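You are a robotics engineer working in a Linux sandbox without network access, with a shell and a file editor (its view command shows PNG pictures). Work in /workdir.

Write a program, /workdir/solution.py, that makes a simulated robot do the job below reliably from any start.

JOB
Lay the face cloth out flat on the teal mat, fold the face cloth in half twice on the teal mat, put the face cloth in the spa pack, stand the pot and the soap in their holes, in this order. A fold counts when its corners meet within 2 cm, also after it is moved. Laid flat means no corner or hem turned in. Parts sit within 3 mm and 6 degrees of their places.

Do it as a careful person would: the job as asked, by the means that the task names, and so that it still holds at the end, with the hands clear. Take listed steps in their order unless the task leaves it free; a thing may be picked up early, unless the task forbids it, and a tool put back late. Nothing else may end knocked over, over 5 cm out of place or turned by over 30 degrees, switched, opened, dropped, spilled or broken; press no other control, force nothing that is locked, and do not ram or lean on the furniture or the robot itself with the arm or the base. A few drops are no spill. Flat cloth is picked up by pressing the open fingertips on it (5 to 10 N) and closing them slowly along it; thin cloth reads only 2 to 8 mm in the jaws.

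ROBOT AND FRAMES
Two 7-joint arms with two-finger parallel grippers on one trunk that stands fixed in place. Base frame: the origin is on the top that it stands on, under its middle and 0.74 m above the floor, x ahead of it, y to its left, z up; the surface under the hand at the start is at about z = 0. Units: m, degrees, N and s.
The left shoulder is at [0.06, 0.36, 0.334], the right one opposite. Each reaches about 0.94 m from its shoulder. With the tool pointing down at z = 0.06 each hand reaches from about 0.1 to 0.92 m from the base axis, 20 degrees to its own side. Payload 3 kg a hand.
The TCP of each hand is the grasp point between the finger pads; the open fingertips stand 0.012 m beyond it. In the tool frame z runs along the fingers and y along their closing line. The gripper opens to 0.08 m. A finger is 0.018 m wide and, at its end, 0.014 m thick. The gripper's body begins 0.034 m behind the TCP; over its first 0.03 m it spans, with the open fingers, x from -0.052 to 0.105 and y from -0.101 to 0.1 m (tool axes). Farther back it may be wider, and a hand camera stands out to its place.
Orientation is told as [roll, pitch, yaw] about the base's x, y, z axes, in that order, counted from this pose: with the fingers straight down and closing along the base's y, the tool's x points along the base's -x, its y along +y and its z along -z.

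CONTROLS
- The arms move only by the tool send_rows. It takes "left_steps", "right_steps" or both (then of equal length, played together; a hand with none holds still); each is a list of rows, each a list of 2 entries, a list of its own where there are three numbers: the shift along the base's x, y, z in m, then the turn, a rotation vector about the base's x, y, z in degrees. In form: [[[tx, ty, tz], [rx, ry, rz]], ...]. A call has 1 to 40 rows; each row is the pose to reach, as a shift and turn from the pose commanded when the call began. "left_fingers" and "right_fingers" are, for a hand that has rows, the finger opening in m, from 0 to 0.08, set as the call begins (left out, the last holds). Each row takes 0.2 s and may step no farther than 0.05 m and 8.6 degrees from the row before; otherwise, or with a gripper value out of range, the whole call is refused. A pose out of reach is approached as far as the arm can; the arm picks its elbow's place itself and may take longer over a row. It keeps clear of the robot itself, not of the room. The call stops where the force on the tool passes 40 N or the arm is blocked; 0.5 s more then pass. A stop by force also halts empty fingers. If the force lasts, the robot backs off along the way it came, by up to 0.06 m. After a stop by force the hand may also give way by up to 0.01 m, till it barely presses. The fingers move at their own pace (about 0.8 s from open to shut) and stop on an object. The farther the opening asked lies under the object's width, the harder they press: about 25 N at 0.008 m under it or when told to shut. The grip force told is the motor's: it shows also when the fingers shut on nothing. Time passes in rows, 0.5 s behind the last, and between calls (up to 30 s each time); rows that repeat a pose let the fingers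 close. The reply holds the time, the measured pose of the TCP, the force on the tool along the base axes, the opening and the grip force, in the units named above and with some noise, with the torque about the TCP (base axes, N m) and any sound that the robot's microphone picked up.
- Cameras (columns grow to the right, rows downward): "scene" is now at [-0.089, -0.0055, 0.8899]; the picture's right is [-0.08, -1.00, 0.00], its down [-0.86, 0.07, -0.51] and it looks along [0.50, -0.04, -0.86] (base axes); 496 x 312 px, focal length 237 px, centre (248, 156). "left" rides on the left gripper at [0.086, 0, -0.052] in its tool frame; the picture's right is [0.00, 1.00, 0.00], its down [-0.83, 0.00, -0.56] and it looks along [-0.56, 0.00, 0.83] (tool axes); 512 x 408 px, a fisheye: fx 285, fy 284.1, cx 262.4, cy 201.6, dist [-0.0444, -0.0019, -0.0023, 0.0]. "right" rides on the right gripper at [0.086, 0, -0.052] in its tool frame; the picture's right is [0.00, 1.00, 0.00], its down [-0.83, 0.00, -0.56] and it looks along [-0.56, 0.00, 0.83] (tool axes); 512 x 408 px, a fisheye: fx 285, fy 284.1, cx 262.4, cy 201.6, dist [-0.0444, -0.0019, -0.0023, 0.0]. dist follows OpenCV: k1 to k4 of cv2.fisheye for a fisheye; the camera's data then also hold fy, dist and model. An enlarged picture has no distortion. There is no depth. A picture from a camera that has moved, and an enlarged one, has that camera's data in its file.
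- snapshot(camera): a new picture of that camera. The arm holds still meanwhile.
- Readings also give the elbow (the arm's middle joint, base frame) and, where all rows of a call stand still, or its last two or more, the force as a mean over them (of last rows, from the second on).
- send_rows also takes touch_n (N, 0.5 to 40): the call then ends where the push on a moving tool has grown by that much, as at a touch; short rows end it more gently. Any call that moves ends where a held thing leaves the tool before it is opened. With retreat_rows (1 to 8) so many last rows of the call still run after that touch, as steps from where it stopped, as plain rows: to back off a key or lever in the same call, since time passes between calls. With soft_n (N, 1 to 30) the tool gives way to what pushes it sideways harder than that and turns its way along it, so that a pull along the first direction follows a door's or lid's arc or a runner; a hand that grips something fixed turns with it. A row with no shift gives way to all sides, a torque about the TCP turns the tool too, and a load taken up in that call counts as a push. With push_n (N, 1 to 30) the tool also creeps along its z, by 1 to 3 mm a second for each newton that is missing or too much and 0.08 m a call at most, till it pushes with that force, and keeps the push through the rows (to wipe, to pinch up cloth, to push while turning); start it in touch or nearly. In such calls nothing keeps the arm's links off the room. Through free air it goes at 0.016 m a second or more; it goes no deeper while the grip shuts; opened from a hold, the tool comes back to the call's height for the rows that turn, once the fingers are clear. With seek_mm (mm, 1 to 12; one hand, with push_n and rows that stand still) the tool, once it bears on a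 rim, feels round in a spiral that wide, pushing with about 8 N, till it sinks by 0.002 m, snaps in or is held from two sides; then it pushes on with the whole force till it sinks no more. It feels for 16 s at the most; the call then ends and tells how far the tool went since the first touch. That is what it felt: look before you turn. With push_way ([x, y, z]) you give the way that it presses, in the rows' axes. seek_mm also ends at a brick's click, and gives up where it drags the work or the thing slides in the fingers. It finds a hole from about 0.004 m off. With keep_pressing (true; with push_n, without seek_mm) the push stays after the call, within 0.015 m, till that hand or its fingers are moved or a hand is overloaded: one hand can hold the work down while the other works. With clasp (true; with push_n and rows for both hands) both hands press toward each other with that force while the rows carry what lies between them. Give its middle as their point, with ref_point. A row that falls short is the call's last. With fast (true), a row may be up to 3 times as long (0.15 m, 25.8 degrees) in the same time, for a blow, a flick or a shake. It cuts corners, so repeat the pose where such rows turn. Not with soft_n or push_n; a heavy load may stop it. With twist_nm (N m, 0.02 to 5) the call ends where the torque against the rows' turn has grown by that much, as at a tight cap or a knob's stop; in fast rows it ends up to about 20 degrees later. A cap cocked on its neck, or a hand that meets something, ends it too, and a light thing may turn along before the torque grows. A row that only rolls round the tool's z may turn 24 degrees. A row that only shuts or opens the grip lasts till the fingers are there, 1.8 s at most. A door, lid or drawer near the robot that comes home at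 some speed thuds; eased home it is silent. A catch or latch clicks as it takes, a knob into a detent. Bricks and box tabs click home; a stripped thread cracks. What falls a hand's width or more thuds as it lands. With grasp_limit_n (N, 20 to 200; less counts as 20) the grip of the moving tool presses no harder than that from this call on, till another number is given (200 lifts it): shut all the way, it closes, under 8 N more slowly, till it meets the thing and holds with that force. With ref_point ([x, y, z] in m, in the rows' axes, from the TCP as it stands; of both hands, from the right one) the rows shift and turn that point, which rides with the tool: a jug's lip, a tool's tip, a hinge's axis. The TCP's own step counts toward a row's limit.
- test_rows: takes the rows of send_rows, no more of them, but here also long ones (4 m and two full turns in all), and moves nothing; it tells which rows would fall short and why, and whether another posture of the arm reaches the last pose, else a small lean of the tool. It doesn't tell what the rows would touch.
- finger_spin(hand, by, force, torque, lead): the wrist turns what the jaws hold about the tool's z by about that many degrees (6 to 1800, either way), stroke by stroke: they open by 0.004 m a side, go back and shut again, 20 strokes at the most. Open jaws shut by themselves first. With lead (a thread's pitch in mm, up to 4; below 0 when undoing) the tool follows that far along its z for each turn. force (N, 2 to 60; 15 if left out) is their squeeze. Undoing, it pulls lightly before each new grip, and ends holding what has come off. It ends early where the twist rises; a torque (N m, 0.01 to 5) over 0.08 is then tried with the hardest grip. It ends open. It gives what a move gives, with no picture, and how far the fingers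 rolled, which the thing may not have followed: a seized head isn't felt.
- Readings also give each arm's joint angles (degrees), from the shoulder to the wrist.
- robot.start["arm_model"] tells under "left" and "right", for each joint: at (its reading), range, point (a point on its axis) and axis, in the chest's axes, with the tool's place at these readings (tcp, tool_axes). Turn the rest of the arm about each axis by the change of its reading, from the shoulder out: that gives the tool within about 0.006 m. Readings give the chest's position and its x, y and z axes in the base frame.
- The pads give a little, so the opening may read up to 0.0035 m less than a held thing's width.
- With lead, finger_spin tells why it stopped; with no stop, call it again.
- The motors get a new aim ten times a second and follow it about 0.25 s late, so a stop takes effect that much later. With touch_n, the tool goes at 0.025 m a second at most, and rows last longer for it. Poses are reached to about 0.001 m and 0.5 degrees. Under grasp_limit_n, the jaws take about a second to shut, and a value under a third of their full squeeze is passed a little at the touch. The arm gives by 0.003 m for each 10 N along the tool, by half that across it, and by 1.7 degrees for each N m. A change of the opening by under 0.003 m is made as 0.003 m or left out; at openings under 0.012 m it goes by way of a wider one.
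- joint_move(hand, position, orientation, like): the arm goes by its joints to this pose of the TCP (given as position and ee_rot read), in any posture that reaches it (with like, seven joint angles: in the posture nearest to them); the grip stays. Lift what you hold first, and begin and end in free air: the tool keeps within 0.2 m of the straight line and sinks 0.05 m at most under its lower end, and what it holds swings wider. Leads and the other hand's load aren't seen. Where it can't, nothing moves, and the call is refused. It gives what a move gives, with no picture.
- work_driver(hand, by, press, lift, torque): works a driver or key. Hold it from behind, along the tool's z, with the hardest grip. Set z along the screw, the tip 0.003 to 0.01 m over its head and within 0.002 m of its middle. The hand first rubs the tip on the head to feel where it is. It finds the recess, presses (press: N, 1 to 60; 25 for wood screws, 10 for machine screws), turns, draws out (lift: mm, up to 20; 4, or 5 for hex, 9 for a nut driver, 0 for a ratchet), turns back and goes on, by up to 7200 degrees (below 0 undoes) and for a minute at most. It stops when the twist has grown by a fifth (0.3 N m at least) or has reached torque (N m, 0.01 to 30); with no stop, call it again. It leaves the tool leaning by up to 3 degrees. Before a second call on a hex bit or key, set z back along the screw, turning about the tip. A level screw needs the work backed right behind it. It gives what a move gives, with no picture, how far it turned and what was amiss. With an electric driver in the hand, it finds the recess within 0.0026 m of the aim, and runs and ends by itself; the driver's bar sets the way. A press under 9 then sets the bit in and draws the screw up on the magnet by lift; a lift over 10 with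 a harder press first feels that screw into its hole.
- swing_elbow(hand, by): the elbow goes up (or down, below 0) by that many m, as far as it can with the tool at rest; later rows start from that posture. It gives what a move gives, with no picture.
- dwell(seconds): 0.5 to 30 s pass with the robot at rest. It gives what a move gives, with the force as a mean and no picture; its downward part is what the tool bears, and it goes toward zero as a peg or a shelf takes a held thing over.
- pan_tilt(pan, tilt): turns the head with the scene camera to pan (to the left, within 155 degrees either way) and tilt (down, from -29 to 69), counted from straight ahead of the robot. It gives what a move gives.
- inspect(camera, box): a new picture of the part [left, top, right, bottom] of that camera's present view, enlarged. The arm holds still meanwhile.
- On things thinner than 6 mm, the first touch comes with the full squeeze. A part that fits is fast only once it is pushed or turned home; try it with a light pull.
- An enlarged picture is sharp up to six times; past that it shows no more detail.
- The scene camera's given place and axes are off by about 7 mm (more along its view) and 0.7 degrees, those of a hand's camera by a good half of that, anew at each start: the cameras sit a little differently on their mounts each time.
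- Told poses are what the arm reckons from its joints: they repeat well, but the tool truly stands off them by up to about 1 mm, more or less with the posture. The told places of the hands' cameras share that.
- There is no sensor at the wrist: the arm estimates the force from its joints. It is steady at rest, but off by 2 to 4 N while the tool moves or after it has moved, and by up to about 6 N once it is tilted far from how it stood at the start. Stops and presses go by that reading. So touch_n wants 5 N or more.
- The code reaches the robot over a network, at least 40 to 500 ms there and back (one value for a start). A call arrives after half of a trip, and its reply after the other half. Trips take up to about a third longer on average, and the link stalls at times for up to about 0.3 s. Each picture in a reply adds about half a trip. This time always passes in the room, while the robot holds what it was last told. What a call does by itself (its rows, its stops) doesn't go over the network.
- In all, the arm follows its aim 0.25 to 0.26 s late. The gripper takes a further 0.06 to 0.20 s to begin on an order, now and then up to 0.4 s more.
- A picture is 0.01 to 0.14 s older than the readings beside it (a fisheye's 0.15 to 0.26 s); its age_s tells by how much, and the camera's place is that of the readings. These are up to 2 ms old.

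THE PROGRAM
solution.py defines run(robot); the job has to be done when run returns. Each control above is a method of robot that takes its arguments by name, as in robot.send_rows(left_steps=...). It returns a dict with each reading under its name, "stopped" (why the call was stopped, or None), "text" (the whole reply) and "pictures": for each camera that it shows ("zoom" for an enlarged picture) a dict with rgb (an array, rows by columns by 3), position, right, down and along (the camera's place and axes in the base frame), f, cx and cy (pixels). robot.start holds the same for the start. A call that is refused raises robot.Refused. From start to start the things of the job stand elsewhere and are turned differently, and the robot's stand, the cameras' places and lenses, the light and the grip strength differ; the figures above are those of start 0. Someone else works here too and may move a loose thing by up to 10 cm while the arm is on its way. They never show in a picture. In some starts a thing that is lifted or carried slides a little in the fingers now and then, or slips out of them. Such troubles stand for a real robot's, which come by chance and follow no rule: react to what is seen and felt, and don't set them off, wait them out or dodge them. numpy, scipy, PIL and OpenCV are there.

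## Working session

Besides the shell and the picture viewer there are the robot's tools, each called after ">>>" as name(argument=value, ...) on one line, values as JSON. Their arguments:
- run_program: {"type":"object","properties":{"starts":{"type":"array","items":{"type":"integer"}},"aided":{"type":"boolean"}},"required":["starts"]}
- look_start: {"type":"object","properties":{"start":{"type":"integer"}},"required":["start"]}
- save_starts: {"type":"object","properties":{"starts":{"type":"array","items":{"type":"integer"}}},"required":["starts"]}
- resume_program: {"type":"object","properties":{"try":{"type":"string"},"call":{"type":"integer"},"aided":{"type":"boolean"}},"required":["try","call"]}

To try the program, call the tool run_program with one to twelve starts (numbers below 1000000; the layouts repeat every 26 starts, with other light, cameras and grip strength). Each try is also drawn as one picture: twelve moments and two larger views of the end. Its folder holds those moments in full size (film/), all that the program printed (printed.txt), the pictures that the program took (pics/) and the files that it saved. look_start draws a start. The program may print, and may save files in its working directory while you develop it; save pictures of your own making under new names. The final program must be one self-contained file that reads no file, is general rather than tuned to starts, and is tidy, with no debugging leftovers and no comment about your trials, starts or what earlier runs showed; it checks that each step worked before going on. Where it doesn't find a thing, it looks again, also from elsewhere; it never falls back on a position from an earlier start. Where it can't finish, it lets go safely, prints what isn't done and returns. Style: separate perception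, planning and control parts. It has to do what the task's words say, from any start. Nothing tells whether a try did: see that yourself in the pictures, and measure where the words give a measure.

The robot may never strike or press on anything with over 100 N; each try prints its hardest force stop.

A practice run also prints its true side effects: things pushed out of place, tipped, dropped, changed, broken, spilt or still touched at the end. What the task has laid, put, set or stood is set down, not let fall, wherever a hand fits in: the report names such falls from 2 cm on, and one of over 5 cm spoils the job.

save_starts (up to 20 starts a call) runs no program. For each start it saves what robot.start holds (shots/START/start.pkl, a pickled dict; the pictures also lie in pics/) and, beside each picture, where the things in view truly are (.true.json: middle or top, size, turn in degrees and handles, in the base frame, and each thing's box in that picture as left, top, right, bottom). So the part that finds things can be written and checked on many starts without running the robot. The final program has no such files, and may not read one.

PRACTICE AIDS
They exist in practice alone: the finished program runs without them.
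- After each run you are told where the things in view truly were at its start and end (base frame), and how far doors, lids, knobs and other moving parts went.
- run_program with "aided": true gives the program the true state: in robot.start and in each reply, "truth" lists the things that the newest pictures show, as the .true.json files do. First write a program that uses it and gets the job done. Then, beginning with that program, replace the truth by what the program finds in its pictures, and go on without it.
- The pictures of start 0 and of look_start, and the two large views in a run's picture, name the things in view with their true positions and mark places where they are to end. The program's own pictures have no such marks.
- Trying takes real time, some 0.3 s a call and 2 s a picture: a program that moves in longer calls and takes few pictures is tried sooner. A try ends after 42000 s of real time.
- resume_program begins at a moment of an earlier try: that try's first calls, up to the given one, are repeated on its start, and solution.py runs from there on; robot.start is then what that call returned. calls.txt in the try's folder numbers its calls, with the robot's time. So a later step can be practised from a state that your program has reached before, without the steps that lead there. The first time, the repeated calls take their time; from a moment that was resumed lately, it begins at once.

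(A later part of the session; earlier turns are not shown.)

View /workdir/view/m.png

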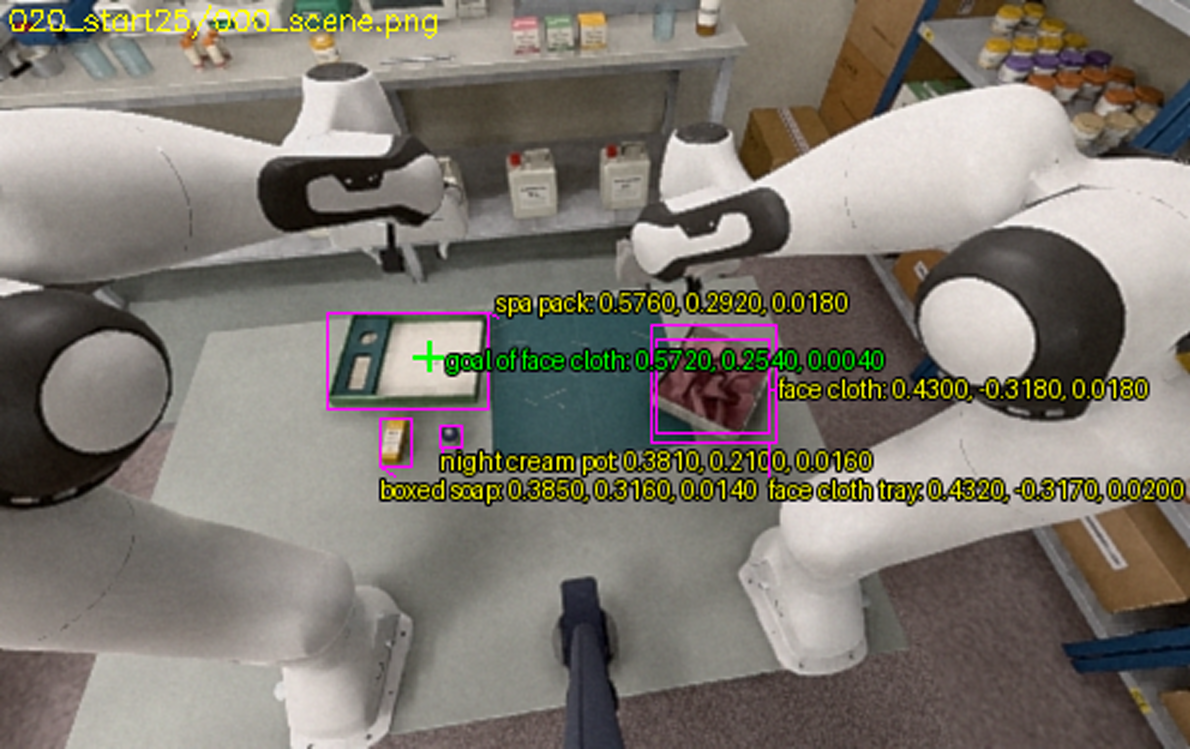

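```bash
cd /workdir; cat runs/019_start5/pics/006_left.json; echo; cat runs/019_start5/pics/001_zoom.json; echo; for s in 2 3 4 10 12; do echo == $s; grep -vE "^TEST" runs/019_start$s/log.txt | sed -E "s/\|r .*//; s/'size': [^]]*\],//; s/'box': [^]]*\]//" | cut -c1-190; done
```

```text
{"position": [0.4899, 0.1404, 0.3423], "right": [0.0, 1.0, 0.0015], "down": [0.9434, -0.0005, 0.3315], "along": [0.3315, 0.0015, -0.9434], "f": 285.0, "cx": 262.4, "cy": 201.6, "fy": 284.1, "dist": [-0.0444, -0.0019, -0.0023, 0.0], "model": "fisheye", "age_s": 0.166}
{"position": [-0.086, 0.0023, 0.8928], "right": [0.031, -0.9995, 0.0], "down": [-0.8421, -0.0262, -0.5387], "along": [0.5385, 0.0167, -0.8425], "f": 497.0, "cx": 398.8, "cy": 197.6, "age_s": 0.08}
== 2
   TXT stopped in row 6 (left hand): the force on the tool passed its limit at 40 N (the readings are from after the stop); the commanded pose is now the measured one
RES insert top t 25.7 |l [0.4814, 0.3354, 0.0345] F[0.8, 0.7, -2.2] w0.0 g0.0 
TRUE {'name': 'night cream pot', 'centre': [0.418, 0.243, 0.016],  'yaw': 101.0, 'tilt': 0, 'foot_top_z': [0.0, 0.032]}
RES grip t 36.8 |l [0.4178, 0.243, 0.0305] F[1.9, 1.8, -0.1] w0.0336 g18.0 
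RES held {'name': 'night cream pot', 'centre': [0.419, 0.243, 0.016],  'yaw': 101.0, 'tilt': 0, 'foot_top_z': [0.0, 0.032]}
RES above {'name': 'night cream pot', 'centre': [0.519, 0.342, 0.048],  'yaw': 157.0, 'tilt': 0, 'foot_top_z': [0.031, 0.064]}
RES in t 41.1 |l [0.5181, 0.3416, 0.0522] F[1.6, 0.1, 1.4] w0.0336 g18.1 
   TXT the left tool went since the first touch: [0.0026, 0.0023, -0.0138]
   TXT stopped in row 3 (left hand): it sank and bears again, or is held from two sides; the commanded pose is now the measured one
RES seek t 45.5 |l [0.5209, 0.344, 0.0382] F[2.1, 1.8, 0.0] w0.0336 g17.6 
RES placed {'name': 'night cream pot', 'centre': [0.522, 0.345, 0.024],  'yaw': 157.0, 'tilt': 0, 'foot_top_z': [0.008, 0.04]} hole 0.1025 -0.0496 [0.555, 0.454, 0.018] [0.551, 0.451, 0.018]
TRUE {'name': 'boxed soap', 'centre': [0.347, 0.32, 0.014],  'yaw': -52.0, 'tilt': 0, 'foot_top_z': [0.0, 0.027]}
RES grip t 61.7 |l [0.3472, 0.3198, 0.0311] F[0.8, 0.8, -0.1] w0.0325 g17.8 
RES held {'name': 'boxed soap', 'centre': [0.347, 0.319, 0.014],  'yaw': -52.0, 'tilt': 0, 'foot_top_z': [0.0, 0.027]}
   TXT stopped in row 4 (left hand): the held thing left the tool; the commanded pose is now the measured one
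RES above {'name': 'boxed soap', 'centre': [0.349, 0.32, 0.014],  'yaw': -51.0, 'tilt': 0, 'foot_top_z': [0.0, 0.027]}
RES in t 71.5 |l [0.5423, 0.3465, 0.0521] F[2.7, 0.1, 3.4] w0.0 g0.1 
   TXT the left tool went since the first touch: [0.0044, -0.0038, -0.0179]
   TXT stopped in row 3 (left hand): it sank and bears again, or is held from two sides; the commanded pose is now the measured one
RES seek t 84.8 |l [0.547, 0.3429, 0.0342] F[-0.4, -0.5, 1.5] w0.0 g0.1 
RES placed {'name': 'boxed soap', 'centre': [0.349, 0.32, 0.014],  'yaw': -51.0, 'tilt': 0, 'foot_top_z': [0.0, 0.027]} hole 0.0993 -0.2233 [0.554, 0.453, 0.018] [0.551, 0.451, 0.018]
== 3
RES insert top t 39.3 |l [0.6708, 0.4425, 0.0342] F[-4.0, -1.4, 9.4] w0.0 g26.5 
TRUE {'name': 'night cream pot', 'centre': [0.401, 0.279, 0.016],  'yaw': 80.0, 'tilt': 0, 'foot_top_z': [0.0, 0.032]}
RES grip t 56.5 |l [0.4017, 0.2777, 0.0313] F[0.6, 0.4, 1.9] w0.0333 g20.1 
RES held {'name': 'night cream pot', 'centre': [0.401, 0.279, 0.016],  'yaw': 80.0, 'tilt': 0, 'foot_top_z': [0.0, 0.032]}
   TXT stopped in row 7 (left hand): the held thing left the tool; the commanded pose is now the measured one
RES above {'name': 'night cream pot', 'centre': [0.521, 0.341, 0.021],  'yaw': 88.0, 'tilt': 89, 'foot_top_z': [0.003, 0.04]}
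RES in t 69.6 |l [0.6333, 0.4429, 0.034] F[-0.5, -0.3, 1.1] w0.0 g13.4 
RES placed {'name': 'night cream pot', 'centre': [0.522, 0.342, 0.021],  'yaw': 88.0, 'tilt': 89, 'foot_top_z': [0.003, 0.039]} hole -0.0081 0.0587 [0.581, 0.347, 0.018] [0.579, 0.343, 0.018
TRUE {'name': 'boxed soap', 'centre': [0.37, 0.351, 0.014],  'yaw': 114.0, 'tilt': 0, 'foot_top_z': [0.0, 0.027]}
RES grip t 91.9 |l [0.3701, 0.3506, 0.0304] F[0.9, 0.9, 1.0] w0.0326 g20.1 
RES held {'name': 'boxed soap', 'centre': [0.37, 0.351, 0.014],  'yaw': 114.0, 'tilt': 0, 'foot_top_z': [0.0, 0.027]}
RES above {'name': 'boxed soap', 'centre': [0.549, 0.448, 0.044],  'yaw': 87.0, 'tilt': 0, 'foot_top_z': [0.03, 0.058]}
RES in t 98.2 |l [0.5485, 0.4478, 0.0523] F[1.2, -1.0, 2.1] w0.0326 g20.2 
   TXT the left tool went since the first touch: [-0.0063, 0.0016, -0.0012]
RES seek t 115.8 |l [0.5423, 0.4497, 0.0509] F[0.3, -6.2, 9.0] w0.0326 g20.3 
RES placed {'name': 'boxed soap', 'centre': [0.542, 0.45, 0.036],  'yaw': 87.0, 'tilt': 0, 'foot_top_z': [0.022, 0.049]} hole 0.095 0.041 [0.578, 0.353, 0.018] [0.579, 0.343, 0.018]
== 4
RES insert top t 32.0 |l [0.6648, 0.4447, 0.0342] F[-0.2, 0.1, 1.7] w0.0 g16.8 
TRUE {'name': 'night cream pot', 'centre': [0.41, 0.258, 0.016],  'yaw': 104.0, 'tilt': 0, 'foot_top_z': [0.0, 0.032]}
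RES grip t 45.5 |l [0.4094, 0.258, 0.0311] F[2.0, -2.3, 1.1] w0.0337 g20.7 
RES held {'name': 'night cream pot', 'centre': [0.409, 0.258, 0.016],  'yaw': 103.0, 'tilt': 0, 'foot_top_z': [0.0, 0.032]}
   TXT stopped in row 12 (left hand): the held thing left the tool; the commanded pose is now the measured one
RES above {'name': 'night cream pot', 'centre': [0.617, 0.437, 0.038],  'yaw': 162.0, 'tilt': 0, 'foot_top_z': [0.022, 0.054]}
RES in t 51.1 |l [0.6286, 0.4457, 0.0664] F[0.8, 0.1, 4.8] w0.0238 g0.0 
   TXT the left tool went since the first touch: [-0.0052, -0.0088, -0.0002]
RES seek t 68.5 |l [0.6241, 0.437, 0.0659] F[-0.3, -0.9, 8.8] w0.0238 g0.3 
RES placed {'name': 'night cream pot', 'centre': [0.607, 0.427, 0.038],  'yaw': 154.0, 'tilt': 0, 'foot_top_z': [0.022, 0.054]} hole 0.0845 -0.0295 [0.576, 0.343, 0.018] [0.576, 0.343, 0.018
TRUE {'name': 'boxed soap', 'centre': [0.379, 0.374, 0.014],  'yaw': -87.0, 'tilt': 0, 'foot_top_z': [0.0, 0.027]}
RES grip t 85.4 |l [0.3788, 0.3749, 0.0286] F[0.7, -0.9, 0.8] w0.0323 g20.7 
RES held {'name': 'boxed soap', 'centre': [0.379, 0.375, 0.014],  'yaw': -87.0, 'tilt': 0, 'foot_top_z': [0.0, 0.027]}
RES above {'name': 'boxed soap', 'centre': [0.542, 0.448, 0.042],  'yaw': -91.0, 'tilt': 0, 'foot_top_z': [0.029, 0.056]}
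RES in t 90.1 |l [0.5413, 0.4472, 0.0525] F[1.0, -1.1, 1.8] w0.0323 g21.2 
   TXT the left tool went since the first touch: [0.0043, -0.0012, -0.0078]
   TXT stopped in row 3 (left hand): it sank and bears again, or is held from two sides; the commanded pose is now the measured one
RES seek t 96.9 |l [0.5457, 0.4462, 0.0446] F[0.2, -0.1, 1.1] w0.0323 g20.9 
RES placed {'name': 'boxed soap', 'centre': [0.544, 0.446, 0.028],  'yaw': -91.0, 'tilt': 10, 'foot_top_z': [0.008, 0.049]} hole 0.1034 0.0338 [0.576, 0.342, 0.018] [0.576, 0.343, 0.018]
== 10
RES insert top t 23.6 |l [0.656, 0.4393, 0.0343] F[0.9, -0.2, 2.6] w0.0 g29.0 
TRUE {'name': 'night cream pot', 'centre': [0.395, 0.258, 0.016],  'yaw': 79.0, 'tilt': 0, 'foot_top_z': [0.0, 0.032]}
RES grip t 35.2 |l [0.3949, 0.258, 0.0307] F[1.7, -1.0, 1.0] w0.0336 g18.4 
RES held {'name': 'night cream pot', 'centre': [0.395, 0.258, 0.016],  'yaw': 79.0, 'tilt': 0, 'foot_top_z': [0.0, 0.032]}
   TXT stopped in row 4 (left hand): the held thing left the tool; the commanded pose is now the measured one
RES above {'name': 'night cream pot', 'centre': [0.398, 0.259, 0.016],  'yaw': 79.0, 'tilt': 0, 'foot_top_z': [0.0, 0.032]}
RES in t 50.7 |l [0.6194, 0.4424, 0.034] F[1.4, -0.6, 2.9] w0.0 g29.8 
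RES placed {'name': 'night cream pot', 'centre': [0.398, 0.259, 0.016],  'yaw': 79.0, 'tilt': 0, 'foot_top_z': [0.0, 0.032]} hole -0.0974 0.1606 [0.565, 0.345, 0.018] [0.562, 0.343, 0.018]
TRUE {'name': 'boxed soap', 'centre': [0.355, 0.358, 0.014],  'yaw': -21.0, 'tilt': 0, 'foot_top_z': [0.0, 0.027]}
RES grip t 66.7 |l [0.3554, 0.3577, 0.031] F[2.2, 0.9, 1.2] w0.0326 g18.4 
RES held {'name': 'boxed soap', 'centre': [0.355, 0.358, 0.014],  'yaw': -21.0, 'tilt': 0, 'foot_top_z': [0.0, 0.027]}
RES above {'name': 'boxed soap', 'centre': [0.532, 0.448, 0.044],  'yaw': 85.0, 'tilt': 0, 'foot_top_z': [0.031, 0.058]}
RES in t 72.7 |l [0.5334, 0.4485, 0.0525] F[2.7, 0.7, 1.1] w0.0326 g18.5 
   TXT the left tool went since the first touch: [-0.0009, 0.0047, -0.0089]
RES seek t 89.8 |l [0.5327, 0.4532, 0.0434] F[1.9, 0.2, 9.6] w0.0331 g19.7 
RES placed {'name': 'boxed soap', 'centre': [0.53, 0.453, 0.036],  'yaw': 85.0, 'tilt': 0, 'foot_top_z': [0.022, 0.049]} hole 0.0999 0.0481 [0.571, 0.35, 0.018] [0.562, 0.343, 0.018]
== 12
RES insert top t 34.0 |l [0.6616, 0.4477, 0.0346] F[0.8, -0.4, 0.8] w0.0 g30.4 
TRUE {'name': 'night cream pot', 'centre': [0.381, 0.289, 0.016],  'yaw': 117.0, 'tilt': 0, 'foot_top_z': [0.0, 0.032]}
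RES grip t 49.9 |l [0.3811, 0.2886, 0.0308] F[1.0, -0.3, 0.7] w0.0337 g17.4 
RES held {'name': 'night cream pot', 'centre': [0.38, 0.288, 0.016],  'yaw': 117.0, 'tilt': 0, 'foot_top_z': [0.0, 0.032]}
RES above {'name': 'night cream pot', 'centre': [0.623, 0.444, 0.047],  'yaw': 176.0, 'tilt': 0, 'foot_top_z': [0.031, 0.063]}
RES in t 55.7 |l [0.6238, 0.4445, 0.0524] F[0.8, -0.2, -0.1] w0.0337 g17.9 
   TXT the left tool went since the first touch: [0.002, -0.0005, -0.012]
   TXT stopped in row 3 (left hand): it sank and bears again, or is held from two sides; the commanded pose is now the measured one
RES seek t 63.4 |l [0.6254, 0.4441, 0.0404] F[-0.2, 1.6, 0.3] w0.0337 g16.7 
RES placed {'name': 'night cream pot', 'centre': [0.622, 0.443, 0.024],  'yaw': 175.0, 'tilt': 0, 'foot_top_z': [0.008, 0.04]} hole 0.1027 -0.0513 [0.578, 0.337, 0.018] [0.581, 0.339, 0.018]
TRUE {'name': 'boxed soap', 'centre': [0.33, 0.363, 0.014],  'yaw': 68.0, 'tilt': 0, 'foot_top_z': [0.0, 0.027]}
RES grip t 87.0 |l [0.3301, 0.3637, 0.031] F[1.9, -0.3, 1.6] w0.0326 g17.2 
RES held {'name': 'boxed soap', 'centre': [0.33, 0.363, 0.014],  'yaw': 68.0, 'tilt': 0, 'foot_top_z': [0.0, 0.027]}
   TXT stopped in row 2 (left hand): the held thing left the tool; the commanded pose is now the measured one
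RES above {'name': 'boxed soap', 'centre': [0.332, 0.364, 0.014],  'yaw': 68.0, 'tilt': 0, 'foot_top_z': [0.0, 0.027]}
RES in t 98.8 |l [0.4738, 0.4162, 0.0477] F[-0.5, -1.3, 3.5] w0.0 g31.7 
   TXT the left tool went since the first touch: [-0.0013, -0.0064, 0.0]
RES seek t 116.0 |l [0.4723, 0.4097, 0.0475] F[4.8, -0.9, 8.2] w0.0 g32.3 
RES placed {'name': 'boxed soap', 'centre': [0.332, 0.364, 0.014],  'yaw': 68.0, 'tilt': 0, 'foot_top_z': [0.0, 0.027]} hole 0.0502 0.2451 [0.58, 0.331, 0.018] [0.581, 0.339, 0.018]
```

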